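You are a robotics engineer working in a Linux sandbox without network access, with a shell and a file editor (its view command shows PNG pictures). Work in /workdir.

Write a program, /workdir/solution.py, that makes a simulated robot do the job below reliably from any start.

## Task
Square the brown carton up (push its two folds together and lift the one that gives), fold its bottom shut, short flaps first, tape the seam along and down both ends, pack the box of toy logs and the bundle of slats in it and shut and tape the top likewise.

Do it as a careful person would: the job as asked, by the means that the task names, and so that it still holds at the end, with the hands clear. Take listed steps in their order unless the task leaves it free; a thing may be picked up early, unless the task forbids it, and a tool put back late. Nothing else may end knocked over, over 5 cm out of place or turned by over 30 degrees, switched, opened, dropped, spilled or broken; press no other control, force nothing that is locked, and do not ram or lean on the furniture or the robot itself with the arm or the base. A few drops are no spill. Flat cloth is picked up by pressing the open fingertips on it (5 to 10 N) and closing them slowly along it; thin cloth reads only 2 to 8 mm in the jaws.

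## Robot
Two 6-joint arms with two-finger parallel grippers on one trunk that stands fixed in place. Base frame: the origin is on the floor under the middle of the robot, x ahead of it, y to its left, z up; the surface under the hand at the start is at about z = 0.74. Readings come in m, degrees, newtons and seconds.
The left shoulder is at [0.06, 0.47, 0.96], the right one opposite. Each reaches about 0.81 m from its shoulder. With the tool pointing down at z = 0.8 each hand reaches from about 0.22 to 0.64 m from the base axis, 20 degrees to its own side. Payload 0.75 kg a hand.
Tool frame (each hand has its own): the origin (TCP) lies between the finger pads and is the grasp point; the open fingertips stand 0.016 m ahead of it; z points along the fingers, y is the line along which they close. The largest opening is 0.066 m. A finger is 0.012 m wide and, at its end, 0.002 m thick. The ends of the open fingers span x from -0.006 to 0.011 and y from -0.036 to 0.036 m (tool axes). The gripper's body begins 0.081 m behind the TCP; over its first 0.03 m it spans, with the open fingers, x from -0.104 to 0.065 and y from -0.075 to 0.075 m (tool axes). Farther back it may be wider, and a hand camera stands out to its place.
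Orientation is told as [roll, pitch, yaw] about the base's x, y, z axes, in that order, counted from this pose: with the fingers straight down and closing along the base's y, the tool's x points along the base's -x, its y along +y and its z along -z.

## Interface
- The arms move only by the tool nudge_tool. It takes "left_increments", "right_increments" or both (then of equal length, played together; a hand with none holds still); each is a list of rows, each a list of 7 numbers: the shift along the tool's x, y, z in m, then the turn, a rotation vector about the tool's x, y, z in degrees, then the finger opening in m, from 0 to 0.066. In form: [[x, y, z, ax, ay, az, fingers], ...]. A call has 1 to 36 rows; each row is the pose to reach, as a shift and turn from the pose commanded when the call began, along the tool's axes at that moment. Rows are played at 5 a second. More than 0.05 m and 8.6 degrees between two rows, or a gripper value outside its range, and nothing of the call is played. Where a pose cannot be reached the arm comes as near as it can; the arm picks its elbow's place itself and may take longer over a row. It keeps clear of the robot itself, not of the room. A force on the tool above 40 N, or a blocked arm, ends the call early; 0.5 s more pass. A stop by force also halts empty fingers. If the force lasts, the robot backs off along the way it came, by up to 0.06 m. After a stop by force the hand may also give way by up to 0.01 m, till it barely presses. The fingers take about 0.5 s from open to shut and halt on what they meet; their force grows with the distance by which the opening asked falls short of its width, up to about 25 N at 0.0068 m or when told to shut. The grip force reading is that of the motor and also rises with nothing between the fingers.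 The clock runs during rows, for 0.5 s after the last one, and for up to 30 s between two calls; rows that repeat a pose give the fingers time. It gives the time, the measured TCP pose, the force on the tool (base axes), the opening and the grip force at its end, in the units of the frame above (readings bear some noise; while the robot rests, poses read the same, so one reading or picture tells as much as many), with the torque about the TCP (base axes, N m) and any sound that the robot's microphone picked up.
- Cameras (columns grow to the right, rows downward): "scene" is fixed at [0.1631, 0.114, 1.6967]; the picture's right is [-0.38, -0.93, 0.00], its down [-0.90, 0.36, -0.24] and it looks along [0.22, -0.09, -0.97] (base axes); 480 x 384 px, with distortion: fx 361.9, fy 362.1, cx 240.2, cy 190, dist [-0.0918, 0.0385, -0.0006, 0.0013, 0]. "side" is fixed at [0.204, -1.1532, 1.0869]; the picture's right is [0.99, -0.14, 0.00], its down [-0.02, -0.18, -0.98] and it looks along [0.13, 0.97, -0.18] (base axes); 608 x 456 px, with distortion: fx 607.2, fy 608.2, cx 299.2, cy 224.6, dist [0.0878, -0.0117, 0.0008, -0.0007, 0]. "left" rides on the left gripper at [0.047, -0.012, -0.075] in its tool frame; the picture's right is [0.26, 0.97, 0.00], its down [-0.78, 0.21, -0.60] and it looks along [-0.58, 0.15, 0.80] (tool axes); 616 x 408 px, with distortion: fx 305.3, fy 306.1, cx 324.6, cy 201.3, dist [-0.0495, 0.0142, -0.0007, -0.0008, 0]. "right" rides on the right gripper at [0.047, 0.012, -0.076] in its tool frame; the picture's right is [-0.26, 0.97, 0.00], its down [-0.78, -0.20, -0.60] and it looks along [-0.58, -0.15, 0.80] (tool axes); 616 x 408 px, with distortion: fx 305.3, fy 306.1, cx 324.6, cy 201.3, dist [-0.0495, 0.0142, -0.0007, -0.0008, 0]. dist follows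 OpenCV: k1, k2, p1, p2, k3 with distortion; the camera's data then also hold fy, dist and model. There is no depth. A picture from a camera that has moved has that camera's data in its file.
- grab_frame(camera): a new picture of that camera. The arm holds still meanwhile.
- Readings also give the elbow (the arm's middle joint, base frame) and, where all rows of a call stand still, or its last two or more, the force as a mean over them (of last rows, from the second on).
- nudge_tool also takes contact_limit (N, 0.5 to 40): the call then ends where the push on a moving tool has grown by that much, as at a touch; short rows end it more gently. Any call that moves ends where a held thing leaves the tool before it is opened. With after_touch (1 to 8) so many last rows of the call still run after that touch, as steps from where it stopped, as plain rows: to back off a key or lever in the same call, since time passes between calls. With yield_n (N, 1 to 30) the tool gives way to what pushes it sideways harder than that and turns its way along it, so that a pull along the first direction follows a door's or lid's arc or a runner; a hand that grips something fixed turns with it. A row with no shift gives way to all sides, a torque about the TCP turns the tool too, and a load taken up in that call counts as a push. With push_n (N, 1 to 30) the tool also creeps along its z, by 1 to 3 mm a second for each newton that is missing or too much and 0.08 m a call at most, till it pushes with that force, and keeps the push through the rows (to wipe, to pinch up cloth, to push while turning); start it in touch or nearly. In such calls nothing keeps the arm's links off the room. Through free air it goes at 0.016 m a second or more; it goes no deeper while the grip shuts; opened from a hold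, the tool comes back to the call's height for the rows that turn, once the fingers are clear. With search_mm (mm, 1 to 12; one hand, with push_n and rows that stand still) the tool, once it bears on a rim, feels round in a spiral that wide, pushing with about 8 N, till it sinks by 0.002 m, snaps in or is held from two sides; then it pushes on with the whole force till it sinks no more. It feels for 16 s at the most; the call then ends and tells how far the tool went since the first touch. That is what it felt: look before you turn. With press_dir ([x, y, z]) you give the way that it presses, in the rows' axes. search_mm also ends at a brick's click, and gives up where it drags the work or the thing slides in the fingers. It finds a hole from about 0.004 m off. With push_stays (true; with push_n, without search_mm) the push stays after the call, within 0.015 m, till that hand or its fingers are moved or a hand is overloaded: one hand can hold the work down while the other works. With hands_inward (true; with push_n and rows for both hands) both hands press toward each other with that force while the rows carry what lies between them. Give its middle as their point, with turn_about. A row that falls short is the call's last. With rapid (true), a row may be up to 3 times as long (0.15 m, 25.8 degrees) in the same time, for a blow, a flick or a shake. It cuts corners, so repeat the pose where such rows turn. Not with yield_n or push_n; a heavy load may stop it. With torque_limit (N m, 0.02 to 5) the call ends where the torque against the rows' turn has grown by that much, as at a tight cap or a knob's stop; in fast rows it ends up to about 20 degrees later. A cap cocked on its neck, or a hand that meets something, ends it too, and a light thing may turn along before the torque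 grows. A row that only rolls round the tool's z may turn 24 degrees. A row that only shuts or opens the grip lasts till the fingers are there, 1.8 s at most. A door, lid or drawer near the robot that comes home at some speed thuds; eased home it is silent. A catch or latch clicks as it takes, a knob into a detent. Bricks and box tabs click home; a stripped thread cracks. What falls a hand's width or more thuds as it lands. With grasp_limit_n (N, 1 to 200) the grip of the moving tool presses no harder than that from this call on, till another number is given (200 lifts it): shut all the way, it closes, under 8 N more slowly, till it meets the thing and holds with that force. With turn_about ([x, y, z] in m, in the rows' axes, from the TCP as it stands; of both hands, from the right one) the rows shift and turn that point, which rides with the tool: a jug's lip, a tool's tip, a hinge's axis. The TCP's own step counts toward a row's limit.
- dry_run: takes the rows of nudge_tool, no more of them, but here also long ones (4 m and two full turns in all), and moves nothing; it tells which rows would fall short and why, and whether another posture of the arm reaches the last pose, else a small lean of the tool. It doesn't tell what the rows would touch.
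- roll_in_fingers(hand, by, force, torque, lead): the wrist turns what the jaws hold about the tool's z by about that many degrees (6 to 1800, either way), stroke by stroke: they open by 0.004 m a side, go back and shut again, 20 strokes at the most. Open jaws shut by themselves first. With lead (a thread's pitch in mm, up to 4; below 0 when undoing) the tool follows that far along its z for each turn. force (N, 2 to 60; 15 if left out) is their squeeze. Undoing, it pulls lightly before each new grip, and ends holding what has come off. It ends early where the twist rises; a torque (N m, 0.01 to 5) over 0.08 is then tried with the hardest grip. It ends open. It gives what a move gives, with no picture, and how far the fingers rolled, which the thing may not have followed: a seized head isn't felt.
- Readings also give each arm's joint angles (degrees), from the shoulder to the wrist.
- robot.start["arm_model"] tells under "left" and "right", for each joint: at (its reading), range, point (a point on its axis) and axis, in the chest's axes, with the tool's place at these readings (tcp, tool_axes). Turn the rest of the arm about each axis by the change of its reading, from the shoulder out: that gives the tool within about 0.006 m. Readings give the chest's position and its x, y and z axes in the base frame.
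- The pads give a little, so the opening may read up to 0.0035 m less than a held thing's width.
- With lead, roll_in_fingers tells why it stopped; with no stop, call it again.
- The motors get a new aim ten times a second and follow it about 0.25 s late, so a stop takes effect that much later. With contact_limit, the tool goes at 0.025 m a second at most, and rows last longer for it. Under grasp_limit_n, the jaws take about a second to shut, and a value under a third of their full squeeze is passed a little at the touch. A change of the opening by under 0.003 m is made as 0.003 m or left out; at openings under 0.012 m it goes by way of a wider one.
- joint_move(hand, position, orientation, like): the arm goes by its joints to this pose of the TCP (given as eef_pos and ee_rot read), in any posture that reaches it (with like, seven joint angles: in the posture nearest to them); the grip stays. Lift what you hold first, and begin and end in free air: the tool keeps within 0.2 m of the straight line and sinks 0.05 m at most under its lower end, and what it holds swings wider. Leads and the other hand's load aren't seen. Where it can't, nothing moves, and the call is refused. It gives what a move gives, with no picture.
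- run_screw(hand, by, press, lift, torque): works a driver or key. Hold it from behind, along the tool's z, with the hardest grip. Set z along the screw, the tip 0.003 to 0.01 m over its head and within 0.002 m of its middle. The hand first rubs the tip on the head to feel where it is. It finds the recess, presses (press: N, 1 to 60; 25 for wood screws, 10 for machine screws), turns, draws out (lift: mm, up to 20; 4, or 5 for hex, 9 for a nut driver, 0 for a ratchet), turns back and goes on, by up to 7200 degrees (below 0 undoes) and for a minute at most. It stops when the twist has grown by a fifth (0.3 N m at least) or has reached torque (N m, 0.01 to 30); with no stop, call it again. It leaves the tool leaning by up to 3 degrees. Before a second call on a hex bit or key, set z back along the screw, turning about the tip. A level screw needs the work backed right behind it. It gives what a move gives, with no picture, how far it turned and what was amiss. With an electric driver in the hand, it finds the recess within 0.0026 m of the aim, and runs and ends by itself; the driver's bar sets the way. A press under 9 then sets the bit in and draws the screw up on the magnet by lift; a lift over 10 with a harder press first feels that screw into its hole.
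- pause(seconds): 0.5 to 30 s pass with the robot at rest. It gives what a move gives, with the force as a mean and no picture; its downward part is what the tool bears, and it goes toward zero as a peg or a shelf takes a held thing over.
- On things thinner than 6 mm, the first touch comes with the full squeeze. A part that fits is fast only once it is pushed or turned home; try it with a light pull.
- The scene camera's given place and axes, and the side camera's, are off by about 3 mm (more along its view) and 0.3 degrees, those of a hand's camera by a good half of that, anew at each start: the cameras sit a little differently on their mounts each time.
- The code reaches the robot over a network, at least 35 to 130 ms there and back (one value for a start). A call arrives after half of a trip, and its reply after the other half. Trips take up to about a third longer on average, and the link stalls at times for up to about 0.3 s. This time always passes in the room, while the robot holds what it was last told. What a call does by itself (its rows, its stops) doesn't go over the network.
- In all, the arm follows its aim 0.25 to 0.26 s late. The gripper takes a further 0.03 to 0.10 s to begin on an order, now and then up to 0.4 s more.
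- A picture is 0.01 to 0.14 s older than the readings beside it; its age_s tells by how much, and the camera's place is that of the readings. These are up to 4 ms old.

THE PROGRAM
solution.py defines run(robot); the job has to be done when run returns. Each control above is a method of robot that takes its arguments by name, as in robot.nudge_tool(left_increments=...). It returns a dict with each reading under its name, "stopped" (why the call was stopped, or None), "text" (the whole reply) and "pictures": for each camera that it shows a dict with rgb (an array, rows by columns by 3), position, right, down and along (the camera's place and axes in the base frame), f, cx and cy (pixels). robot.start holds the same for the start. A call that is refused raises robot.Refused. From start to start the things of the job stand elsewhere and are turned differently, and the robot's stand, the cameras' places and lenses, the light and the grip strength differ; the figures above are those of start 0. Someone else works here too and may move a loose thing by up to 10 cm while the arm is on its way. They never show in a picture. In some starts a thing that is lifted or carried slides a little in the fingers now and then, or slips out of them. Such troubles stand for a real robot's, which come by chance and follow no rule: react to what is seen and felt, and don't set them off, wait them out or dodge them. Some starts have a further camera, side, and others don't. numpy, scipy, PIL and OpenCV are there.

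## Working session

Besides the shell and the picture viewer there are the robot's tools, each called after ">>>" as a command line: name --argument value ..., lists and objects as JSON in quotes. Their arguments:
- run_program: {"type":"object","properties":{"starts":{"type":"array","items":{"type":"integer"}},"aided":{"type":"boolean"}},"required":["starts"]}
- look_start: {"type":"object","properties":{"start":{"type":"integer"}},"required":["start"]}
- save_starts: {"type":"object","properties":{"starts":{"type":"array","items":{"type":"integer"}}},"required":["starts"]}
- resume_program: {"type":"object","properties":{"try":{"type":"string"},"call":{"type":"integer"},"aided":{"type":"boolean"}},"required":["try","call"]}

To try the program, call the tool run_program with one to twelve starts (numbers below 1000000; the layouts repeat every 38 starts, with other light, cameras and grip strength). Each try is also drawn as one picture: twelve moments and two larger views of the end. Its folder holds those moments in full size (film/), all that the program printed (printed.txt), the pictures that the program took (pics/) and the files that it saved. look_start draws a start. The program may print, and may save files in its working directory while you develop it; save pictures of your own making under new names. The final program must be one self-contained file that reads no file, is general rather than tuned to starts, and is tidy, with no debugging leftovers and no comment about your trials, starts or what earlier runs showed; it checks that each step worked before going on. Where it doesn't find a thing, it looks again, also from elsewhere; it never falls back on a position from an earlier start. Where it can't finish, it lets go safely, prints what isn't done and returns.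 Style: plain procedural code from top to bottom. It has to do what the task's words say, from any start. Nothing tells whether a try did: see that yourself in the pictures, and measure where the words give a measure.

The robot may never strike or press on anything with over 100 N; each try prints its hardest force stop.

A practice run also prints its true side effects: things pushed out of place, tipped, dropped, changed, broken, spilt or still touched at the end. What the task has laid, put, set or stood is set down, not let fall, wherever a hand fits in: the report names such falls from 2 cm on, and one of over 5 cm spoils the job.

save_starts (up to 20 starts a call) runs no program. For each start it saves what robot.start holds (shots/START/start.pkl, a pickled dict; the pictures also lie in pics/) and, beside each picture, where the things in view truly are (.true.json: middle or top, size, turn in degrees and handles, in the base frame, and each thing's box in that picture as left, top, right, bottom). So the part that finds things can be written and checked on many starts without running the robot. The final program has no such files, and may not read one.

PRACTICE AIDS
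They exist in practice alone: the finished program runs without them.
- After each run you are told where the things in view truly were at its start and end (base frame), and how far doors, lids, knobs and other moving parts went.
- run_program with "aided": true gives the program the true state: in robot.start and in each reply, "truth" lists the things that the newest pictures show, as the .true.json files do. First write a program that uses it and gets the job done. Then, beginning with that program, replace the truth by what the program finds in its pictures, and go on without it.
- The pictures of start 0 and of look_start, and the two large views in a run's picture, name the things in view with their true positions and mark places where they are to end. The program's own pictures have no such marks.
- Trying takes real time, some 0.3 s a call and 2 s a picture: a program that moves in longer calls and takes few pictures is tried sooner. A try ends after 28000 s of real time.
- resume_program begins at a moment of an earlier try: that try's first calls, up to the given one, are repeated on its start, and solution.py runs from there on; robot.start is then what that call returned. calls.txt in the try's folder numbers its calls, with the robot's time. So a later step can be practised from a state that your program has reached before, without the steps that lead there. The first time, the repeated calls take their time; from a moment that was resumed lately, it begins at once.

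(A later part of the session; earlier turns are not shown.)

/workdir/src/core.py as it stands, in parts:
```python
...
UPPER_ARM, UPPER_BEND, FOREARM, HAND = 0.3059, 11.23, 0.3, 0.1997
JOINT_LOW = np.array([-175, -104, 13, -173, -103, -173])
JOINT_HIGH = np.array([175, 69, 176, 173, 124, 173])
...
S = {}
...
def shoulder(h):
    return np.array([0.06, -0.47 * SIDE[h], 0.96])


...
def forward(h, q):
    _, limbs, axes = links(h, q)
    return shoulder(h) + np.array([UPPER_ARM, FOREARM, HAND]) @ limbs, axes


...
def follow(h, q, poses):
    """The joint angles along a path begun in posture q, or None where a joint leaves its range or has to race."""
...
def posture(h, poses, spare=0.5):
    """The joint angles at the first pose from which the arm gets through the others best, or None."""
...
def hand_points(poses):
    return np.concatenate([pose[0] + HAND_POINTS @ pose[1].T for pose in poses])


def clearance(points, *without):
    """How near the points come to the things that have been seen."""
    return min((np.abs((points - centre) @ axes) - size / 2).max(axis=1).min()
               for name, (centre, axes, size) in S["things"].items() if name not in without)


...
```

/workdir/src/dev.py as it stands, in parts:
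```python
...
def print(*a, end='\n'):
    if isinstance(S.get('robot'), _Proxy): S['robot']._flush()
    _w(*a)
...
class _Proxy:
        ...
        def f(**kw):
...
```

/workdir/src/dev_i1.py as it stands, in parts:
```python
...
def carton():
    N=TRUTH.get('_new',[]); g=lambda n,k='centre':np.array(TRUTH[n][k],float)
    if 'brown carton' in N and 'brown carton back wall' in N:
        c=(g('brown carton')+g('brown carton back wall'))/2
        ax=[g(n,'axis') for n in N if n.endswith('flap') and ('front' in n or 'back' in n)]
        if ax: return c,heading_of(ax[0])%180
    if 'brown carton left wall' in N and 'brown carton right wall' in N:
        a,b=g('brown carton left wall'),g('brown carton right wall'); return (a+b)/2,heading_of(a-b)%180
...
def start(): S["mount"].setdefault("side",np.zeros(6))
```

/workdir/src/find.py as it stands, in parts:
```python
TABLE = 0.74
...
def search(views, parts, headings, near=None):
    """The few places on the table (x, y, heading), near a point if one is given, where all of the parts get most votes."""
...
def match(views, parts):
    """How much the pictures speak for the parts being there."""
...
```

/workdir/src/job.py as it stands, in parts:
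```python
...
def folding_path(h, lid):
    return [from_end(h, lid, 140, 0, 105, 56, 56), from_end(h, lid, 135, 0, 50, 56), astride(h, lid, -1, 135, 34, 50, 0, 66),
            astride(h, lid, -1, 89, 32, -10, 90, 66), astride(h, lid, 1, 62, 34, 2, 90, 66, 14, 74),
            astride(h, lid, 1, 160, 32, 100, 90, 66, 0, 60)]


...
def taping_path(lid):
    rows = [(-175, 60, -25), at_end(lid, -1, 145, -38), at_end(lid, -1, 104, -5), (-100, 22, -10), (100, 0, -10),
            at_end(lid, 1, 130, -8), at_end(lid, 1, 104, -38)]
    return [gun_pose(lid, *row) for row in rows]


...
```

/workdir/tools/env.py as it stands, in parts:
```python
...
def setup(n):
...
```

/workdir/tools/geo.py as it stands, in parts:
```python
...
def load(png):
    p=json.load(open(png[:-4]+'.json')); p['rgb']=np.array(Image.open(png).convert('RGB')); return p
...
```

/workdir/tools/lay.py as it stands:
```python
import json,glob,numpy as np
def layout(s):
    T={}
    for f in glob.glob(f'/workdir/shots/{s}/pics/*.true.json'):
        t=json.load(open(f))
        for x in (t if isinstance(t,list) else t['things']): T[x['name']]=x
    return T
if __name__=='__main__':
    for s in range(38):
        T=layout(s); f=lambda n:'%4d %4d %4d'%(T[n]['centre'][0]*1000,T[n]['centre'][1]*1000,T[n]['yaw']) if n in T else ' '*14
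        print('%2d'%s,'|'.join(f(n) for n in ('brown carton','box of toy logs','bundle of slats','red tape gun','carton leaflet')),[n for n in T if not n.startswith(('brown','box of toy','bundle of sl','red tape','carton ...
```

```bash
cd /workdir; for s in 9 12 18; do echo S$s; python3 - <<E
import re
L=open('runs/097_start$s/log.txt').read().split('\n')
k=0
for i,l in enumerate(L):
    if l.startswith('== close_side'): break
    if 'FIND carton0' in l: print(re.sub(r'pics.*-> ','',l)[:140])
    if l.startswith('  TABLE'): print(l)
    if l.startswith('Trouble') and k<5:
        k+=1; print('\n'.join(x[:150] for x in L[i-3:i+1]))
    if k>=5: break
E
done
```

```text
S9
  FIND carton0 [471 -36] y97 w2 f[] err[ 1 -2] -0.0 || rb=-0
  FIND carton0 [473 -16] y98 w2 f[] err[ 1 -1] 0.5 ||
  TABLE {'right': np.float64(5.9), 'left': np.float64(1.6)}
  TABLE {'right': np.float64(5.9), 'left': np.float64(1.6)}
#51 t75 | l [458 100 760] e[0 0 0] a0.3 F[-11  8  3] w55.9 | r [506 -270 769] e[-1 -1 0] a0.2 F[-4 -2 1] w53.9
#52 t77 | l [455 85 764] e[-4 -8 4] a0.8 F[5 -3 -6] w55.9 | r [501 -252 771] e[-5 12 1] a1.0 F[5 2 0] w53.9
Trouble: a fingertip has ridden over its fold
  FIND carton0 [473 -27] y98 w2 f[] err[ 1 -2] 0.4 || rb=0
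#68 t104 | l [453 97 759] e[-1 1 -1] a0.3 F[-8 6 5] w54.3 | r [511 -285 765] e[1 1 4] a0.6 F[0 1 8] w54.9
#69 t105 | l [454 97 759] e[-1 1 1] a0.3 F[-7 7 6] w54.0
#70 t106 | l [454 97 759] e[-1 1 3] a0.3 F[-15 13 12] w53.8
Trouble: the fingertips don't find the table beside the folds
  FIND carton0 [473 -27] y98 w2 f[] err[ 1 -2] 0.2 || rb=0
  TABLE {'right': np.float64(6.6), 'left': np.float64(1.7)}
#89 t137 | l [456 89 760] e[0 0 0] a0.1 F[-9 9 3] w54.5 | r [510 -279 770] e[0 1 1] a0.2 F[-5 -2 -1] w55.6
#90 t138 | l [457 84 760] e[0 1 0] a0.3 F[5 2 -4] w54.5 | r [509 -274 770] e[0 -1 1] a0.6 F[6 -6 1] w55.6
#91 t141 | l [453 71 769] e[-3 -14  9] a1.6 F[8 -7 -4] w54.5 | r [501 -251 812] e[-7 17 2] a1.7 F[9 4 -4] w55.6
Trouble: a fingertip has slid off its fold
  FIND carton0 [473 -36] y99 w2 f[] err[ 1 -1] 0.3 || rb=0
#107 t169 | l [452 87 760] e[-1 1 0] a0.2 F[-3 2 4] w54.5 | r [515 -294 764] e[0 1 4] a0.7 F[-4 1 9] w55.4
#108 t169 | l [452 87 759] e[-1 1 1] a0.2 F[-6 7 5] w54.3
#109 t170 | l [452 87 759] e[0 1 2] a0.2 F[-15 13 10] w53.8
Trouble: the fingertips don't find the table beside the folds
  FIND carton0 [473 -36] y99 w2 f[] err[ 1 -1] 0.2 || rb=0
  TABLE {'right': np.float64(6.4), 'left': np.float64(1.7)}
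#128 t201 | l [454 80 760] e[0 1 0] a0.0 F[-10  8  2] w55.7 | r [514 -289 767] e[0 -1 0] a0.3 F[-2 -1 -2] w54.6
#129 t202 | l [455 74 760] e[1 1 0] a0.2 F[5 3 -5] w55.7 | r [514 -283 769] e[2 -1 1] a0.4 F[4 -7 1] w54.6
#130 t205 | l [452 61 770] e[-2 -13  9] a1.5 F[11 -9 -5] w55.7 | r [504 -261 810] e[-8 17 1] a1.5 F[5 1 -5] w54.6
Trouble: a fingertip has slid off its fold
S12
  FIND carton0 [440 -66] y90 w3 f[] err[ 3 -6] -0.4 || rb=-0 | C[ 437 -130  746] y90
  TABLE {'right': np.float64(5.6), 'left': np.float64(4.8)}
  TABLE {'right': np.float64(5.6), 'left': np.float64(4.8)}
#37 t52 | l [439 52 763] e[-1 1 -1] a0.2 F[-9 9 3] w56.0 | r [436 -322 767] e[-2 -1 -2] a0.6 F[-4 -2 1] w56.0
#38 t53 | l [436 35 770] e[-4 -10  7] a1.5 F[6 -6 -5] w56.0 | r [435 -308 770] e[-3 7 0] a0.6 F[6 0 -2] w56.0
Trouble: a fingertip has ridden over its fold
  FIND carton0 [438 -77] y90 w3 f[] err[ 2 -5] -0.4 || bb=0 rb=-0 | C[ 436 -142  746] y90
  TABLE {'right': np.float64(6.6), 'left': np.float64(4.7)}
  TABLE {'right': np.float64(6.6), 'left': np.float64(4.7)}
#56 t82 | l [439 40 762] e[0 1 -1] a0.1 F[-10  9  1] w56.0 | r [436 -333 771] e[-1 -1 -1] a0.4 F[-5 -2 0] w54.9
#57 t83 | l [433 25 768] e[-7 -9 5] a1.1 F[2 0 -5] w56.0 | r [434 -319 773] e[-3 8 1] a0.8 F[1 1 0] w54.9
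Trouble: a fingertip has ridden over its fold
  FIND carton0 [439 -87] y89 w3 f[] err[ 3 -6] -0.9 || bb=0 rb=-0 | C[ 436 -151  746] y89
  TABLE {'right': np.float64(6.4), 'left': np.float64(4.6)}
  TABLE {'right': np.float64(6.4), 'left': np.float64(4.6)}
#75 t113 | l [442 32 762] e[2 2 0] a0.2 F[-10 13  3] w56.0 | r [434 -343 767] e[0 -1 -2] a0.2 F[-3 -2 0] w53.9
#76 t115 | l [435 14 771] e[-6 -10  8] a1.3 F[8 -6 -4] w56.0 | r [433 -329 769] e[-2 7 0] a0.4 F[5 0 0] w54.1
Trouble: a fingertip has ridden over its fold
  FIND carton0 [ 435 -100] y90 w3 f[] err[ 3 -6] -0.2 || bb=0 rb=0 | C[ 433 -164  746] y91
  FIND carton0 [478   8] y90 w3 f[] err[ 4 -5] -0.6 ||
  TABLE {'left': np.float64(5.6), 'right': np.float64(2.4)}
  TABLE {'left': np.float64(5.6), 'right': np.float64(2.4)}
#108 t170 | l [478 126 763] e[1 1 -1] a0.3 F[-10  8  2] w56.5 | r [481 -247 770] e[1 0 0] a0.1 F[-7 -3 2] w56.2
#109 t171 | l [474 109 770] e[-3 -10  6] a1.2 F[11 -8 -4] w56.5 | r [477 -231 770] e[-3 10 1] a0.9 F[8 3 -2] w56.2
Trouble: a fingertip has ridden over its fold
  FIND carton0 [477  -5] y90 w2 f[] err[ 3 -5] -0.3 ||
  TABLE {'left': np.float64(5.4), 'right': np.float64(2.6)}
  FIND carton0 [483 -37] y89 w84 f[] err[ 5 -7] -0.1 || bb=0 lb=0 rb=0 lw=82 | C[478 -39 813] y89
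S18
  FIND carton0 [432 -47] y63 w0 f[] err[ 4 -2] 0.4 ||
#35 t53 | r [314 -284 760] e[-2 -2 0] a0.3 F[0 0 5] w54.0
#36 t54 | r [313 -284 759] e[-2 -3 1] a0.5 F[-4 -5 10] w54.0
#37 t55 | r [314 -284 759] e[-1 -3 3] a0.8 F[-6 -7 18] w53.7
Trouble: the fingertips don't find the table beside the folds
  FIND carton0 [432 -47] y64 w1 f[] err[ 4 -2] 1.0 ||
  TABLE {'right': np.float64(2.1), 'left': np.float64(0.8)}
#57 t87 | l [484 57 759] e[0 -1 0] a0.3 F[-13 10  3] w55.9 | r [320 -277 767] e[0 -1 0] a0.2 F[-5 -4 1] w55.9
#58 t88 | l [483 55 759] e[2 2 0] a0.2 F[1 11 0] w56.2 | r [323 -272 768] e[0 -1 0] a0.3 F[-1 -5 -7] w55.9
#59 t90 | l [467 35 764] e[-15 -19  5] a1.9 F[14 -14 -4] w55.9 | r [330 -259 814] e[4 7 5] a1.3 F[6 5 -5] w55.9
Trouble: a fingertip has slid off its fold
  FIND carton0 [423 -67] y65 w0 f[] err[ 4 -2] 0.7 ||
  FIND carton0 [431 -62] y76 w0 f[] err[ 5 -3] 0.6 || | C[ 408 -127  746] y76
  TABLE {'right': np.float64(2.1), 'left': np.float64(0.8)}
  FIND carton0 [435 -65] y76 w79 f[] err[ 4 -4] -0.4 || bb=0 lb=0 rb=0 | C[428 -74 812] y76
```

```bash
cd /workdir; sed -n '/-- open_tube/,/Trouble/p' runs/097_start18/log.txt | head -14 | cut -c1-150; grep -h "TABLE" runs/097*/log.txt | uniq | sed 's/np.float64//g' | tr '\n' ' '; grep -h "^cal" runs/097_start{12,9,18}/log.txt; echo; sed -n '/-- carry/,/Trouble/p' runs/097_start10/log.txt | head -16 | cut -c1-180;  grep "FIND carton0" runs/097_start10/log.txt | cut -c1-200
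```

```text
-- open_tube
#27 t46 | l [485 62 858] e[-3 -1 0] a0.4 F[-14 10 -1] w54.0
#28 t48 | r [315 -281 865] e[0 0 2] a0.1 F[1 0 4] w54.0
#32 t51 | l [487 64 772] e[-1 0 2] a0.2 F[4 -3 3] w54.0 | r [315 -283 773] e[0 -1 2] a0.5 F[1 1 4] w54.0
#33 t52 | l [487 64 766] e[0 0 1] a0.4 F[-7 4 5] w53.7 | r [315 -283 765] e[0 -2 1] a0.2 F[1 1 5] w54.0
#34 t52 | l [487 64 766] e[0 0 3] a0.5 F[-11  7  6] w53.7 | r [314 -284 762] e[-1 -3 0] a0.3 F[-1 -1 4] w54.0
#35 t53 | r [314 -284 760] e[-2 -2 0] a0.3 F[0 0 5] w54.0
#36 t54 | r [313 -284 759] e[-2 -3 1] a0.5 F[-4 -5 10] w54.0
#37 t55 | r [314 -284 759] e[-1 -3 3] a0.8 F[-6 -7 18] w53.7
Trouble: the fingertips don't find the table beside the folds
-- open_tube
#45 t76 | l [484 65 859] e[-2 1 1] a0.2 F[-14 10  0] w55.9
#46 t78 | r [320 -282 867] e[2 -1 3] a0.3 F[1 0 4] w55.9
#50 t80 | l [486 65 770] e[0 0 0] a0.2 F[4 -1 4] w55.9 | r [315 -285 771] e[-2 -2 0] a0.3 F[1 0 4] w55.9
  TABLE {'left': (3.8), 'right': (0.6)}   TABLE {'right': (2.1), 'left': (-2.1)}   TABLE {'left': (-0.4), 'right': (-1.3)}   TABLE {'right': (5.6), 'left': (4.8)}   TABLE {'right': (6.6), 'left': (4.7)}   TABLE {'right': (6.4), 'left': (4.6)}   TABLE {'left': (5.6), 'right': (2.4)}   TABLE {'left': (5.4), 'right': (2.6)}   TABLE {'left': (2.6), 'right': (2.7)}   TABLE {'right': (2.1), 'left': (0.8)}   TABLE {'left': (-1.1), 'right': (-1.3)}   TABLE {'left': (0.8), 'right': (1.3)}   TABLE {'left': (4.0), 'right': (2.7)}   TABLE {'left': (-0.6), 'right': (-1.8)}   TABLE {'left': (-0.1), 'right': (0.9)}   TABLE {'right': (5.9), 'left': (1.6)}   TABLE {'right': (6.6), 'left': (1.7)}   TABLE {'right': (6.4), 'left': (1.7)}   TABLE {'left': (1.7), 'right': (3.0)}   TABLE {'right': (6.3), 'left': (1.6)}   TABLE {'right': (6.8), 'left': (1.7)} cal 0.14 36 work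 [ 362 -138  740] [-0.2 -0.6 -0.1  2.4 -1.3  3. ] [-0.  -0.1 -0.3 -1.7  0.8  3.1]
cal 0.15 36 work [ 362 -138  740] [ 0.1 -0.2  0.1  0.4 -0.4 -0.7] [-1.1 -0.5  0.2  2.2  0.9 -0.3]
cal 0.15 36 work [ 362 -138  740] [-0.1 -0.  -0.1  0.9 -1.6  3.7] [ 1.2 -0.3  0.2 -3.7 -1.2 -1. ]

-- carry
#53 t94 | l [485 40 991] e[-2 0 11] a1.3 F[-10  7 -1] w64.1
#54 t96 | l [485 40 991] e[-2 0 10] a1.1 F[-10  5 -1] w0.0
#55 t98 | r [512 -257 979] e[-1 -1 0] a0.4 F[4 0 4] w65.8
#59 t101 | l [487 43 839] e[0 3 -1] a0.3 F[1 -1 3] w0.0 | r [511 -254 840] e[-1 2 0] a0.5 F[-12 -2  3] w65.8
#60 t103 | l [490 15 842] e[2 2 1] a0.4 F[-10 19  3] w0.0 | r [512 -231 839] e[1 -2 -1] a0.3 F[-5 -14  3] w66.1
#61 t110 | l [334 -36 928] e[0 -1 -2] a0.3 F[2 -4 -6] w0.0 | r [481 -236 924] e[1 0 1] a0.9 F[3 -7 -4] w66.1
#62 t114 | l [316 -14 863] e[-2 0 -2] a0.1 F[4 -7 -5] w0.0 | r [497 -257 857] e[0 0 -1] a0.4 F[-10 -1  4] w65.8
#63 t116 | l [317 -16 1008] e[-1 -2 2] a0.1 F[0 0 -5] w0.0 | r [496 -260 999] e[0 -2 1] a0.4 F[-2 0 -4] w65.8
== square_up
#64 t119 | l [363 267 1172] e[3 -3 -8] a1.4 F[1 -1 -5] w0.0
#65 t120 | l [363 268 1172] e[3 -2 -8] a1.4 F[2 -1 -2] w66.1
#66 t121 | l [363 268 1173] e[3 -2 -7] a1.2 F[2 -1 -3] w66.1
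#67 t126 | r [460 -389 1151] e[0 1 1] a0.1 F[14 1 10] w65.8
  FIND carton162 pics 68-70 [85/2/0 93/2/0 94/2/1] 1.6s -> [ 396 -131] y139 w65 f[ 0 -2  4] err[3 1] -1.5 || bb=0 fb=0 lb=0 rb=-0 | C[ 394 -132  856] y140
== close_side 162
  FIND carton0 pics 24-26 [96/0/0 94/2/0 96/1/0] 0.3s -> [491 -60] y91 w-1 f[] err[4 0] 1.4 || bb=0 rb=-0 | C[ 487 -130  746] y90
  FIND carton0 pics 50-52 [95/0/0 93/2/11 86/2/3] 0.3s -> [ 498 -101] y93 w84 f[] err[5 0] 1.1 || bb=0 rb=-0 | C[ 493 -109  814] y92
```

View /workdir/runs/097_start10/film.png

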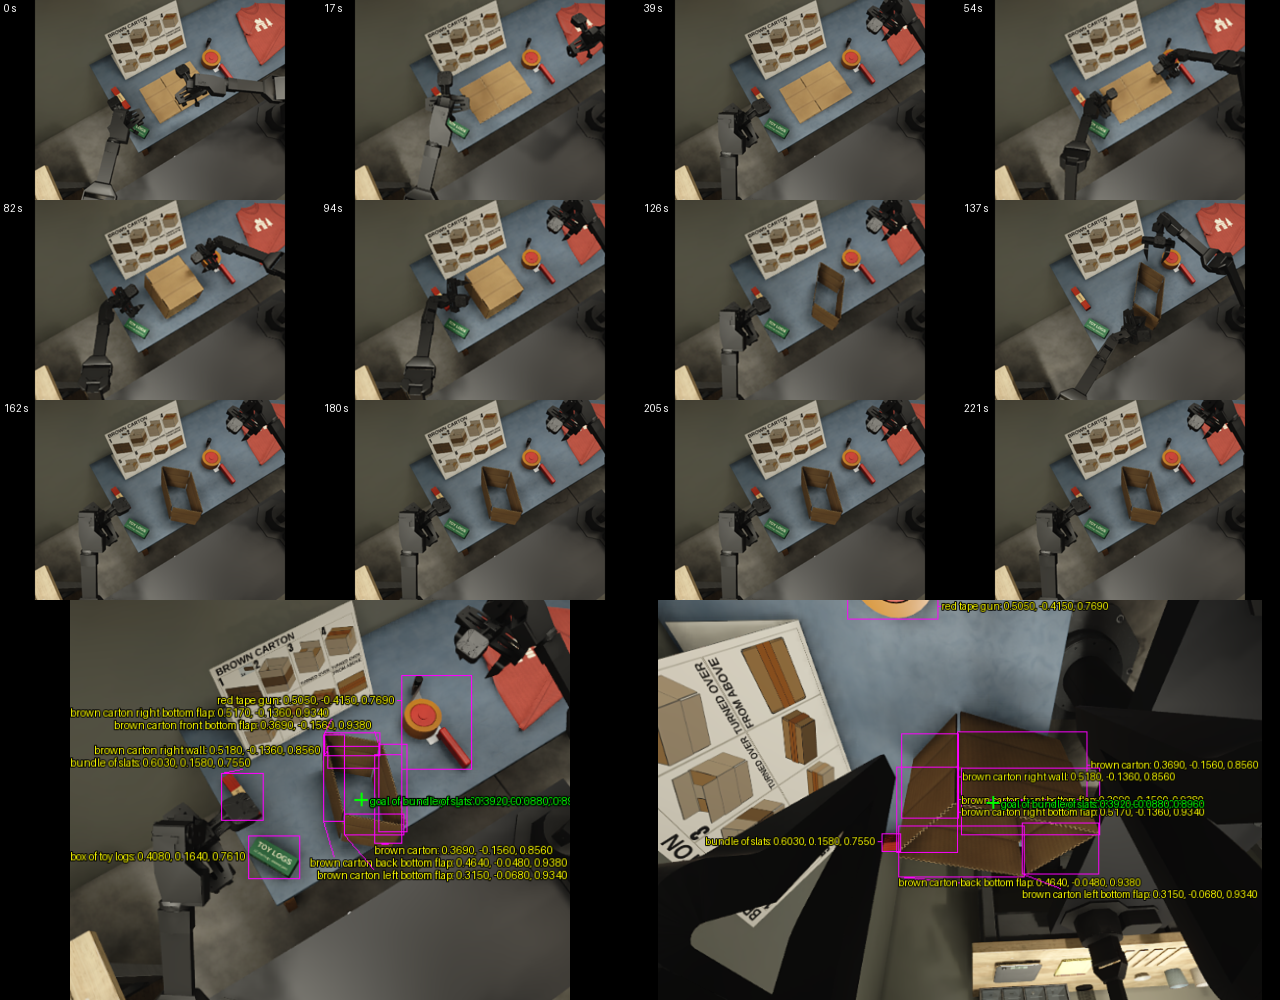

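```bash
cd /workdir; python3 - <<'E'
import glob,re
for d in sorted(glob.glob('runs/089*')+glob.glob('runs/097*')):
    L=open(d+'/log.txt').read().split('\n'); o=[]
    for i,l in enumerate(L):
        if l.startswith('-- carry'):
            a=[x for x in L[:i] if 'FIND carton' in x and 'None' not in x][-1]; b=[x for x in L[i:] if 'FIND carton' in x and 'None' not in x]
            if b: o.append(re.search(r'carton(\d+)',a)[1]+': '+re.search(r'-> (.*?) f\[',a)[1]+' => '+re.search(r'-> (.*?) f\[',b[0])[1])
    print(d[5:],*o[:4],sep=' | ')
E
```

```text
089_start0 | 0: [379 -46] y93 w83 => [ 360 -139] y134 w84 | 162: [ 354 -143] y131 w94 => [453 -62] y123 w86 | 162: [453 -62] y123 w86 => [453 -61] y122 w85 | 162: [453 -61] y122 w85 => [452 -61] y122 w86
089_start10
089_start15 | 0: [396 -70] y105 w85 => [ 364 -138] y136 w80 | 162: [314 -90] y118 w87 => [ 361 -140] y135 w89 | 162: [ 334 -123] y129 w88 => [ 358 -140] y135 w88 | 162: [368 -36] y106 w87 => [ 360 -141] y134 w90
089_start18 | 0: [414 -89] y66 w78 => [ 359 -138] y137 w78 | 162: [ 338 -169] y144 w92 => [ 362 -134] y132 w93 | 162: [ 362 -134] y132 w93 => [361 -90] y119 w88 | 92: [362 -87] y117 w88 => [ 359 -137] y136 w89
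089_start20
089_start28 | 0: [ 381 -116] y88 w83 => [ 358 -139] y134 w80 | 162: [ 351 -142] y132 w92 => [360 -91] y117 w89 | 92: [359 -92] y116 w89 => [ 358 -138] y136 w88
089_start32 | 0: [ 485 -127] y88 w85 => [ 393 -147] y135 w81 | 162: [ 359 -172] y112 w90 => [ 359 -171] y112 w90 | 162: [ 359 -171] y112 w90 => [ 359 -173] y112 w90 | 162: [ 359 -173] y112 w90 => [ 359 -172] y112 w90
089_start33 | 0: [ 419 -107] y69 w80 => [ 360 -139] y133 w83 | 162: [ 352 -138] y132 w93 => [405 -83] y116 w89 | 162: [405 -83] y116 w89 => [ 363 -142] y133 w88 | 162: [ 363 -142] y133 w88 => [401 -66] y129 w91
089_start4 | 0: [ 441 -105] y75 w83 => [ 359 -139] y133 w83 | 162: [ 350 -139] y132 w93 => [360 -93] y118 w88 | 92: [359 -93] y117 w89 => [ 357 -139] y136 w90
089_start5 | 0: [ 417 -120] y89 w83 => [ 357 -142] y133 w84 | 162: [ 352 -145] y131 w92 => [403 -68] y126 w89 | 92: [403 -68] y126 w89 => [371 -88] y114 w90 | 92: [ 333 -101] y115 w91 => [363 -94] y118 w88
089_start7 | 0: [ 451 -153] y84 w84 => [ 357 -138] y135 w77 | 162: [335  18] y73 w89 => [ 363 -137] y135 w87 | 162: [ 363 -137] y135 w87 => [363 -89] y117 w89 | 92: [364 -87] y115 w88 => [ 358 -138] y134 w89
089_start9 | 0: [ 496 -121] y100 w84 => [ 361 -138] y134 w81 | 162: [ 344 -129] y131 w89 => [ 360 -137] y134 w90 | 162: [ 343 -126] y131 w89 => [ 360 -137] y135 w89
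097_start1 | 0: [ 356 -112] y94 w84 => [ 362 -140] y132 w86 | 162: [ 355 -141] y130 w93 => [365 -92] y116 w88 | 92: [364 -90] y116 w89 => [ 358 -139] y135 w90
097_start10 | 0: [ 498 -101] y93 w84 => [ 396 -131] y139 w65 | 162: [ 396 -131] y139 w65 => [ 420 -101] y160 w66
097_start11 | 0: [ 379 -107] y84 w81 => [ 358 -136] y132 w87 | 162: [ 344 -129] y129 w90 => [ 358 -134] y134 w90 | 162: [ 367 -134] y138 w91 => [365 -83] y116 w91 | 92: [365 -83] y114 w92 => [ 358 -134] y134 w91
097_start12 | 0: [483 -37] y89 w84 => [ 361 -136] y131 w87 | 162: [ 368 -144] y133 w93 => [361 -91] y117 w88 | 92: [361 -89] y113 w89 => [ 361 -138] y135 w90
097_start15 | 0: [392 -28] y108 w82 => [ 361 -141] y133 w85 | 162: [ 355 -144] y130 w92 => [363 -92] y117 w88 | 92: [360 -91] y116 w87 => [ 359 -138] y135 w88
097_start18 | 0: [435 -65] y76 w79 => [ 358 -139] y132 w85 | 162: [ 350 -140] y131 w92 => [362 -90] y118 w87 | 92: [360 -90] y116 w87 => [ 359 -138] y136 w88
097_start2 | 0: [441 -52] y88 w85 => [ 357 -137] y132 w86 | 162: [ 349 -137] y130 w93 => [363 -88] y117 w88 | 92: [360 -89] y116 w87 => [ 357 -137] y136 w87
097_start3 | 0: [436 -80] y89 w84 => [ 359 -137] y132 w84 | 162: [ 352 -137] y131 w93 => [363 -90] y117 w90 | 92: [360 -92] y115 w89 => [ 357 -140] y136 w89
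097_start32 | 0: [ 488 -126] y86 w84 => [ 394 -146] y133 w86
097_start6 | 0: [374 -73] y95 w82 => [ 358 -139] y132 w87 | 162: [ 335 -119] y127 w90 => [ 361 -139] y134 w92 | 162: [ 362 -137] y135 w91 => [363 -90] y115 w91 | 92: [360 -92] y114 w90 => [ 361 -137] y133 w92
097_start8 | 0: [398 -53] y88 w84 => [ 359 -135] y133 w83 | 162: [ 358 -135] y135 w92 => [362 -90] y118 w88 | 92: [359 -89] y117 w86 => [ 357 -139] y135 w87
097_start9
```

```bash
cd /workdir; for s in 2 12; do echo S$s; python3 - <<E
import re
L=open('runs/097_start$s/log.txt').read().split('\n')
i=[k for k,l in enumerate(L) if l.startswith('-- tape_seam')][0]; j=[k for k,l in enumerate(L) if k>i and l.startswith('== ')][0]
for l in L[i-12:j]:
    if 'FIND' in l or 'GRIP' in l or l.startswith(('>>','--')) or 'stopped' in l and l[0]=='#': print(l[:150].replace('the force on the tool passed its limit',''))
E
done
```

```text
S2
  FIND carton162 pics 89-90 [87/1/0 92/1/1] 1.0s -> [ 347 -134] y130 w93 f[86 89 93] err[-4  1] -0.1 || bt=1 ft=2 lw=92 | C[ 351 -135  856] y130
-- take_gun
  FIND gun pics 93-94 [76/6/0 74/5/0] -> [ 359 -383] y1 err[-3 -1] 0.9
-- tape_seam
  GRIP pic 101 [32  2 -9] [-0.   0.7 -0.3] true: pry -0.5 piv -0.8 roller err [3 4 4] bt=1 ft=2 lw=92 | C[ 351 -135  856] y130 gun[ 527 -346 1065  129
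>> -145 -38 -64 0 0 |  | read [-145    0  -40]
>> -128 -37 -64 0 0 |  | read [-128    1  -38]
>> -121 -37 -64 0 0 | rip | read [-125    1  -39]
>> -127 -37 -64 0 0 |  | read [-126    1  -38]
>> -127 -21 -64 0 0 |  | read [-128    1  -20]
>> -120 -21 -64 0 0 | rip | read [-125    1  -22]
>> -127 -21 -64 0 0 |  | read [-125    0  -22]
>> -127 -2 -64 0 0 |  | read [-128    0   -2]
>> -120 -2 -64 0 0 | rip | read [-125    1   -4]
>> -127 -2 -64 0 0 |  | read [-127    0   -3]
>> -112 24 -30 |  | read [-111    0   25]
>> -101 -1 -10 0 0 -3 | rip | read [-100    3   11]
>> -70 -2 -10 0 0 -5 | rip | read [-69   2  11]
>> -5 -2 -10 0 0 -5 | rip, rip | read [-3  2 11]
>> 97 -2 -10 0 0 -6 | rip, rip, rip | read [107  -3   6]
>> 130 -8 79 14 10 |  | read [130  -2 -11]
>> 128 -5 79 14 10 |  | read [127  -1 -16]
#123 t262 | r [140 106 943] e[0 0 1] a0.1 F[3 -7 -3] w21.8 stopped in row 2 (right hand):  at 40 N (the readings
-- let_go
#124 t263 | r [122 95 931] e[0 0 0] a0.1 F[3 -16 -2] w21.8 stopped in row 5 (right hand):  at 40 N (the readings
-- let_go
#125 t265 | r [105 82 941] e[0 0 0] a0.0 F[3 -15 -4] w21.8 stopped in row 7 (right hand):  at 40 N (the readings
-- let_go
-- lay_gun_down
#128 t274 | r [357 -90 1061] e[0 0 0] a0.2 F[-5 -13 -8] w21.8 stopped in row 16 (left hand):  at 40 N (the readi
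S12
  FIND carton162 pics 177-178 [43/0/0 96/0/1] 1.1s -> [ 353 -135] y129 w93 f[88 90 89] err[-1  0] 0.2 || bt=-1 ft=3 lw=92 | C[ 354 -135  856] y128
-- take_gun
  FIND gun pics 181-182 [79/3/0 77/5/0] -> [ 360 -448] y-3 err[-1 -5] 1.0
-- tape_seam
  GRIP pic 191 [ 36   2 -13] [-0.   1.8 -0.2] true: pry -1.0 piv -0.3 roller err [-4  5  5] bt=-2 ft=3 lw=92 | C[ 354 -135  856] y128 gun[ 527 -350 10
>> -145 -38 -64 0 0 |  | read [-146   -1  -40]
>> -128 -37 -64 0 0 |  | read [-128   -1  -39]
>> -121 -37 -64 0 0 | rip | read [-127    1  -38]
>> -129 -37 -64 0 0 |  | read [-130    1  -38]
>> -129 -21 -64 0 0 |  | read [-130    1  -20]
>> -122 -21 -64 0 0 | rip | read [-127    0  -23]
>> -129 -21 -64 0 0 |  | read [-129    0  -22]
>> -129 -2 -64 0 0 |  | read [-131    1   -3]
>> -122 -2 -64 0 0 | rip | read [-127    0   -4]
>> -129 -2 -64 0 0 |  | read [-129    0   -3]
>> -112 24 -30 |  | read [-111    0   25]
>> -101 -1 -10 0 0 -3 | rip | read [-98   4  15]
>> -70 -2 -10 0 0 -5 | rip | read [-68   4  15]
>> -5 -2 -10 0 0 -5 | rip, rip | read [-3  4 15]
>> 97 -2 -10 0 0 -6 | rip, rip, rip | read [105  -2   4]
>> 130 -8 79 14 10 |  | read [130   0 -11]
>> 128 -5 79 14 10 |  | read [128  -1 -14]
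#213 t404 | r [156 105 936] e[0 0 0] a0.1 F[3 -12 -5] w21.8 stopped in row 2 (right hand):  at 40 N (the reading
-- let_go
#214 t405 | r [136 93 935] e[1 0 0] a0.0 F[1 -8 -4] w21.8 stopped in row 6 (right hand):  at 40 N (the readings 
-- let_go
-- lay_gun_down
#217 t415 | r [348 -78 1060] e[0 0 0] a0.1 F[-4 -4 -6] w22.6 stopped in row 18 (right hand): the arm was blocked; the commanded pose is now the measur
-- let_go
-- lay_gun_down
```

```bash
cd /workdir; ls runs/097_start2/film | tr '\n' ' '; grep -E "^#(11[7-9]|12[0-9]|13[0-3]) " runs/097_start2/log.txt | cut -c1-130; python3 - <<'E'
import pickle,numpy as np
for s,ns in ((2,range(119,129)),(12,range(209,217)),(3,[])):
    L=pickle.load(open(f'/workdir/runs/097_start{s}/log.pkl','rb'))
    for e in L:
        r=e['reply']
        if e['n'] in ns and 'right_joint angles' in r: print(e['n'],*[np.round(np.delete(r[h+'_joint angles'],2)).astype(int) for h in('left','right')],'elb',*[np.round(np.array(r[h+'_elbow'])*1000).astype(int) for h in('left','right')],'Lp',np.round(np.array(r['left_eef_pos'])*1000).astype(int),'LF',np.round(r['left_ft_force']).astype(int))
E
for s in 3 15 18 1 8; do grep -B1 -m1 ">> 128 -5" runs/097_start$s/log.txt | head -1 | cut -c1-100;  done
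```

```text
00_0s.png 01_60s.png 02_110s.png 03_194s.png 04_326s.png 05_411s.png 06_490s.png 07_547s.png 08_640s.png 09_751s.png 10_799s.png 11_841s.png #117 t238 | l [371 -70 920] e[2 -3 19] a2.0 F[0 2 16] w0.0
#118 t243 | r [331 -109 1099] e[-2 3 6] a2.0 F[-5 -3 -6] w22.0 heard: rip, rip, rip
#119 t251 | r [233  18 1096] e[-1 0 -2] a0.3 F[0 -13 -10] w21.8
#120 t259 | r [143 103 975] e[-1 0 -2] a0.7 F[4 -21 -4] w21.8
#121 t260 | r [137 109 964] e[0 -1 -1] a0.8 F[1 -8 -3] w21.8
#122 t261 | r [138 108 956] e[0  0 -13] a0.6 F[-4 23 -10] w21.8
#123 t262 | r [140 106 943] e[0 0 1] a0.1 F[3 -7 -3] w21.8 stopped in row 2 (right hand): the force on the tool passed its limit a
#124 t263 | r [122 95 931] e[0 0 0] a0.1 F[3 -16 -2] w21.8 stopped in row 5 (right hand): the force on the tool passed its limit a
#125 t265 | r [105 82 941] e[0 0 0] a0.0 F[3 -15 -4] w21.8 stopped in row 7 (right hand): the force on the tool passed its limit a
#126 t268 | r [89  35 1053] e[2 3 -7] a0.1 F[-4 18 -4] w21.8 heard: snap
#127 t271 | l [373 -60 1056] e[2 1 -4] a0.7 F[-10 13 -6] w0.0
#128 t274 | r [357 -90 1061] e[0 0 0] a0.2 F[-5 -13 -8] w21.8 stopped in row 16 (left hand): the force on the tool passed its limi
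#129 t276 | l [380  -6 1020] e[0 0 0] a0.1 F[-7 8 -4] w21.8 stopped in row 4 (left hand): the force on the tool passed its limit a
#130 t277 | r [339 -76 1068] e[0 2 -8] a0.9 F[-5 -13 -10] w21.8
#131 t278 | l [384  0 1045] e[2 -2 -15] a1.0 F[-13 11 -16] w0.0
#132 t280 | r [382 -139 1077] e[0 0 0] a0.1 F[-6 -8 -10] w21.8 stopped in row 8 (right hand): the arm was blocked (hand on the oth
#133 t281 | r [370 -129 1090] e[-6 8 -3] a2.0 F[-5 -8 -10] w21.8
119 [ 51  39  68  40  49 -70] [ 85  19  70 -43  79  42] elb [ 207  287 1156] [  73 -316 1224] Lp [371 -70 923] LF [-1  2 15]
120 [ 51  39  68  40  49 -69] [ 99  57  38 -65  98  11] elb [ 207  287 1156] [  16 -189 1072] Lp [371 -70 923] LF [-1  2 15]
121 [ 51  39  68  40  49 -69] [100  62  32 -67 100   6] elb [ 207  287 1156] [  11 -182 1050] Lp [371 -70 923] LF [ 0  3 15]
122 [ 51  39  68  40  49 -69] [100  61  35 -67  99   7] elb [ 207  287 1156] [  11 -182 1051] Lp [371 -70 923] LF [-2  3 15]
123 [ 51  39  68  40  49 -69] [100  62  37 -66  98   9] elb [ 207  287 1156] [  12 -182 1051] Lp [371 -71 923] LF [-1  1  2]
124 [ 51  39  68  40  49 -69] [101  61  40 -66 100   8] elb [ 207  287 1156] [   2 -184 1051] Lp [371 -71 924] LF [0 1 0]
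125 [ 51  39  68  40  49 -69] [103  59  43 -65 103   6] elb [ 207  287 1156] [  -6 -190 1063] Lp [371 -71 924] LF [-1  0  0]
126 [ 51  39  68  40  49 -69] [106  41  55 -66 108   2] elb [ 207  287 1156] [  -7 -237 1146] Lp [371 -71 924] LF [-1  1  1]
127 [ 50  34  50  31  68 -54] [106  41  55 -66 108   2] elb [ 199  302 1175] [  -8 -237 1147] Lp [ 373  -60 1058] LF [-10  13  -6]
128 [ 50  34  49  31  68 -53] [ 67  24  66 -39  94   1] elb [ 202  303 1174] [ 128 -309 1211] Lp [ 384  -56 1059] LF [-2  2 -3]
209 [ 51  41  65  37  52 -70] [ 85  20  70 -46  76  39] elb [ 212  283 1148] [  73 -313 1222] Lp [374 -67 912] LF [ 0  1 17]
210 [ 51  41  65  37  52 -70] [ 99  58  38 -68  96   6] elb [ 212  283 1148] [  15 -188 1068] Lp [374 -67 912] LF [-1  3 16]
211 [ 51  41  65  37  52 -70] [100  61  35 -69  96   3] elb [ 212  283 1148] [  12 -183 1054] Lp [374 -67 912] LF [-2  2 16]
212 [ 51  41  65  37  52 -70] [100  61  37 -70  96   4] elb [ 212  283 1148] [  12 -183 1054] Lp [374 -67 912] LF [-1  2 18]
213 [ 51  41  65  37  52 -70] [ 99  61  40 -69  95   6] elb [ 212  282 1148] [  13 -183 1054] Lp [374 -67 912] LF [-4  4  2]
214 [ 51  41  65  37  52 -70] [101  60  43 -68  98   5] elb [ 212  283 1148] [   3 -186 1059] Lp [374 -67 912] LF [-4  5 -1]
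215 [ 51  41  65  37  52 -70] [104  42  55 -69 103  -1] elb [ 212  282 1148] [   0 -234 1145] Lp [374 -67 913] LF [-3  5 -2]
216 [ 50  37  47  30  70 -56] [104  42  55 -69 103  -1] elb [ 207  295 1164] [   0 -234 1145] Lp [ 380  -58 1040] LF [-12  13  -6]
#127 t262 | r [143 107 968] e[-1 0 0] a0.8 F[-6 23 -7] w21.8
#134 t279 | r [146 100 966] e[-1 0 -1] a1.0 F[-4 19 -6] w21.7
#182 t354 | r [154 103 965] e[1 0 0] a0.6 F[-3 22 -7] w21.9
#129 t269 | r [154 103 969] e[1 0 1] a1.0 F[-5 18 -7] w22.0
#125 t270 | r [144 105 964] e[-1 1 -2] a0.5 F[-4 20 -6] w22.0
```

```bash
cd /workdir; cat > tools/left_end.py <<'E'
import pickle,numpy as np,glob,re,sys
for d in sorted(sum((glob.glob(f'/workdir/runs/{int(a):03d}*') for a in sys.argv[1:]),[])):
    L={e['n']:e for e in pickle.load(open(d+'/log.pkl','rb'))}; T=open(d+'/log.txt').read().split('\n')
    for i,l in enumerate(T):
        if l.startswith('>> 130 -8'):
            n=int(re.match(r'#(\d+)',T[i-1])[1]); c=[x for x in T[:i] if 'FIND carton' in x][-1]
            o=[re.search(r'-> (.*?) w',c)[1],re.search(r'carton(\d+)',c)[1]]
            for k in (n,n+1,n+2):
                m=[x for x in T[i-1:i+6] if x.startswith(f'#{k} ')]
                if m: q=np.delete(L[k]['reply']['right_joint angles'],2); o.append('q%.0f,%.0f,%.0f '%tuple(q[:3])+re.search(r'(e\[.*?\])',m[0])[1]+' Fy%.0f'%L[k]['reply']['right_ft_force'][1])
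            print(d.split('/')[-1],*o,sep=' | ')
E
python3 tools/left_end.py 97; python3 - <<'E'
import pickle
s=pickle.load(open('/workdir/shots/2/start.pkl','rb')); print(s['arm_model']['right'].keys() if isinstance(s['arm_model']['right'],dict) else s['arm_model']['right'])
E
```

```text
097_start1 | [ 356 -138] y129 | 162 | q102,57,44 e[0 0 -1] Fy-16 | q102,56,44 e[1 0 1] Fy18 | q102,54,48 e[1 0 1] Fy19
097_start1 | [ 353 -136] y135 | 92 | q105,55,60 e[0 0 -1] Fy-12 | q105,56,60 e[0 -1 -4] Fy12 | q105,54,63 e[-2 0 2] Fy14
097_start11 | [ 358 -133] y133 | 162 | q102,53,50 e[0 0 0] Fy-18 | q102,52,50 e[1 1 2] Fy21 | q102,51,53 e[0 1 3] Fy20
097_start11 | [ 351 -129] y131 | 92 | q101,66,37 e[0 -1 -1] Fy-21 | q101,66,37 e[0 1 0] Fy22 | q101,63,42 e[0 1 2] Fy23
097_start12 | [ 353 -135] y129 | 162 | q100,61,35 e[1 0 -1] Fy-18 | q100,61,37 e[0  0 -11] Fy30 | q99,61,40 e[0 0 0] Fy-12
097_start12 | [ 356 -142] y129 | 162 | q99,60,39 e[4  1 -11] Fy-18 | q99,59,40 e[3  1 -11] Fy22 | q99,57,44 e[3  2 -10] Fy14
097_start12 | [ 359 -144] y130 | 162 | q100,56,46 e[2  2 -10] Fy-10 | q100,55,48 e[3  2 -12] Fy20 | q99,53,52 e[3  2 -11] Fy18
097_start12 | [ 356 -135] y135 | 92 | q102,55,61 e[0 -1 -1] Fy-13 | q102,55,61 e[0 -1 -2] Fy10 | q102,53,64 e[1 -1 0] Fy16
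097_start15 | [ 355 -140] y131 | 162 | q98,54,48 e[0 0 -2] Fy-17 | q98,54,50 e[-1 0 -1] Fy19 | q98,52,53 e[-1 0 0] Fy20
097_start15 | [ 357 -136] y134 | 92 | q100,55,60 e[0 -1 -1] Fy-14 | q100,55,61 e[0 -1 -3] Fy13 | q99,54,63 e[0 0 0] Fy17
097_start18 | [ 353 -138] y129 | 162 | q98,57,43 e[2 0 -1] Fy-19 | q98,56,44 e[1 0 0] Fy22 | q98,54,47 e[0 1 2] Fy22
097_start18 | [ 356 -136] y135 | 92 | q101,53,64 e[0 -1 -1] Fy-13 | q101,53,65 e[0 -3 -6] Fy12 | q101,51,68 e[-1 -1 1] Fy16
097_start2 | [ 347 -134] y130 | 162 | q100,62,32 e[0 -1 -1] Fy-8 | q100,61,35 e[0  0 -13] Fy23 | q100,62,37 e[0 0 1] Fy-7
097_start2 | [ 347 -137] y129 | 162 | q100,58,40 e[-1 -1 -2] Fy-22 | q100,57,41 e[0 -1 1] Fy23 | q99,55,45 e[0 0 1] Fy23
097_start2 | [ 350 -133] y135 | 92 | q102,55,60 e[1 -1 -2] Fy-16 | q102,55,60 e[1 0 -2] Fy13 | q102,53,63 e[1 0 0] Fy19
097_start3 | [ 352 -136] y130 | 162 | q101,59,39 e[-1 0 -1] Fy-20 | q101,58,41 e[-1 0 0] Fy23 | q101,55,45 e[0 -1 1] Fy22
097_start3 | [ 350 -138] y135 | 92 | q104,55,60 e[0 -2 -1] Fy-16 | q104,55,61 e[0 -1 -3] Fy11 | q103,54,63 e[1 1 0] Fy17
097_start32 | [ 386 -145] y130 | 162 | q97,53,51 e[-1 -1 -1] Fy-17 | q97,52,51 e[0 -1 1] Fy20 | q97,51,54 e[0 0 1] Fy19
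097_start6 | [ 358 -137] y135 | 162 | q102,50,55 e[-1 -1 -3] Fy-15 | q102,49,56 e[-1 -1 1] Fy11 | q102,48,59 e[0 0 2] Fy17
097_start6 | [ 355 -133] y131 | 92 | q100,64,41 e[0 -1 -2] Fy-18 | q100,63,42 e[0 0 1] Fy22 | q100,61,46 e[0 1 3] Fy20
097_start8 | [ 353 -133] y131 | 162 | q100,56,44 e[-1 0 -2] Fy-18 | q100,56,45 e[-1 1 -2] Fy20 | q100,54,48 e[-1 1 -2] Fy20
097_start8 | [ 357 -135] y136 | 92 | q102,54,62 e[0 -1 -1] Fy-13 | q102,54,62 e[0 0 -1] Fy9 | q101,53,65 e[0 0 -1] Fy15
097_start8 | [ 357 -137] y136 | 92 | q102,54,62 e[2 1 0] Fy-13 | q102,54,63 e[2 -1 -5] Fy12 | q102,52,65 e[1 0 1] Fy16
dict_keys(['at', 'range', 'point', 'axis', 'slides', 'tcp', 'tool_axes'])
```

```bash
cd /workdir/tools; cat > r9.py <<'E'
from env import *
setup(2)
for k in list(S['things']):
    if k not in('deck',): S['things'].pop(k)
def m(h,path):
    q=posture(h,path,-1)
    if q is None: return None
    w=follow(h,q,path); return w,np.minimum(w-JOINT_LOW,JOINT_HIGH-w).min(),606-1000*max(np.linalg.norm(p-HAND*R[:,2]-shoulder(h)) for p,R in (forward(h,x) for x in w))
for x in (0.355,0.37,0.39,0.41,0.43):
  for y in (-0.135,-0.15,-0.165):
    o=[]
    for hd in (129,133,137,141):
        t=[];f=[];dk=[]
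        for top in (162,92):
            lid=(np.array([x,y,TABLE+top/1000]),hd); P=taping_path(lid); t.append(m('right',P)); f.append(m('right',folding_path('right',lid)))
            dk.append(min(clearance(hand_points(P)),clearance(hand_points(folding_path('left',lid)))))
        o.append(('T q3:%2d m%2d'%(min(a[0][:,2].min() for a in t),min(a[1] for a in t)) if all(t) else 'T    X     ')+(' F m%2d s%2d'%(min(a[1] for a in f),min(a[2] for a in f)) if all(f) else ' F   X    ')+' d%3d'%(1000*min(dk)))
    print(x,'%.3f'%y,*o,sep=' | ')
E
python3 r9.py
```

```text
0.355 | -0.135 | T q3:32 m 2 F m25 s77 d -9 | T q3:50 m10 F m21 s63 d -9 | T q3:54 m14 F m17 s48 d -9 | T q3:39 m 6 F m13 s34 d -9
0.355 | -0.150 | T q3:44 m 7 F m24 s81 d -9 | T q3:57 m13 F m21 s67 d -9 | T q3:53 m13 F m17 s53 d -9 | T q3:37 m 5 F m13 s39 d -9
0.355 | -0.165 | T q3:53 m11 F m24 s84 d -9 | T q3:64 m17 F m20 s70 d -9 | T q3:52 m13 F m17 s56 d -9 | T q3:36 m 4 F m13 s43 d -9
0.37 | -0.135 | T q3:34 m 3 F m23 s64 d -7 | T q3:51 m11 F m19 s50 d -9 | T q3:46 m10 F m15 s35 d -9 | T    X      F m10 s21 d -9
0.37 | -0.150 | T q3:45 m 8 F m22 s68 d -7 | T q3:59 m14 F m19 s54 d -9 | T q3:45 m 9 F m15 s40 d -9 | T    X      F m10 s26 d -9
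0.37 | -0.165 | T q3:54 m12 F m22 s71 d -7 | T q3:57 m15 F m18 s57 d -9 | T q3:43 m 8 F m14 s43 d -9 | T    X      F m10 s30 d -9
0.39 | -0.135 | T q3:37 m 4 F m20 s47 d -7 | T q3:50 m11 F m15 s32 d -7 | T q3:30 m 2 F m10 s18 d -7 | T    X      F m 3 s 4 d -9
0.39 | -0.150 | T q3:47 m 9 F m19 s51 d -7 | T q3:49 m11 F m15 s36 d -7 | T q3:28 m 1 F m10 s22 d -7 | T    X      F m 4 s 8 d -9
0.39 | -0.165 | T q3:55 m12 F m19 s54 d -7 | T q3:47 m10 F m15 s39 d -7 | T    X      F m10 s25 d -7 | T    X      F m 5 s12 d -9
0.41 | -0.135 | T q3:38 m 4 F m16 s29 d -7 | T q3:37 m 5 F m10 s15 d -7 | T    X      F m 1 s 0 d -7 | T    X      F   X     d -7
0.41 | -0.150 | T q3:48 m 9 F m16 s33 d -7 | T q3:34 m 4 F m11 s18 d -7 | T    X      F m 3 s 4 d -7 | T    X      F   X     d -7
0.41 | -0.165 | T q3:51 m12 F m16 s36 d -7 | T q3:32 m 2 F m11 s22 d -7 | T    X      F m 4 s 8 d -7 | T    X      F   X     d -7
0.43 | -0.135 | T q3:39 m 5 F m11 s12 d -7 | T    X      F   X     d -7 | T    X      F   X     d -7 | T    X      F   X     d -7
0.43 | -0.150 | T q3:40 m 7 F m11 s15 d -7 | T    X      F m 1 s 0 d -7 | T    X      F   X     d -7 | T    X      F   X     d -7
0.43 | -0.165 | T q3:38 m 6 F m11 s18 d -7 | T    X      F m 3 s 4 d -7 | T    X      F   X     d -7 | T    X      F   X     d -7
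```

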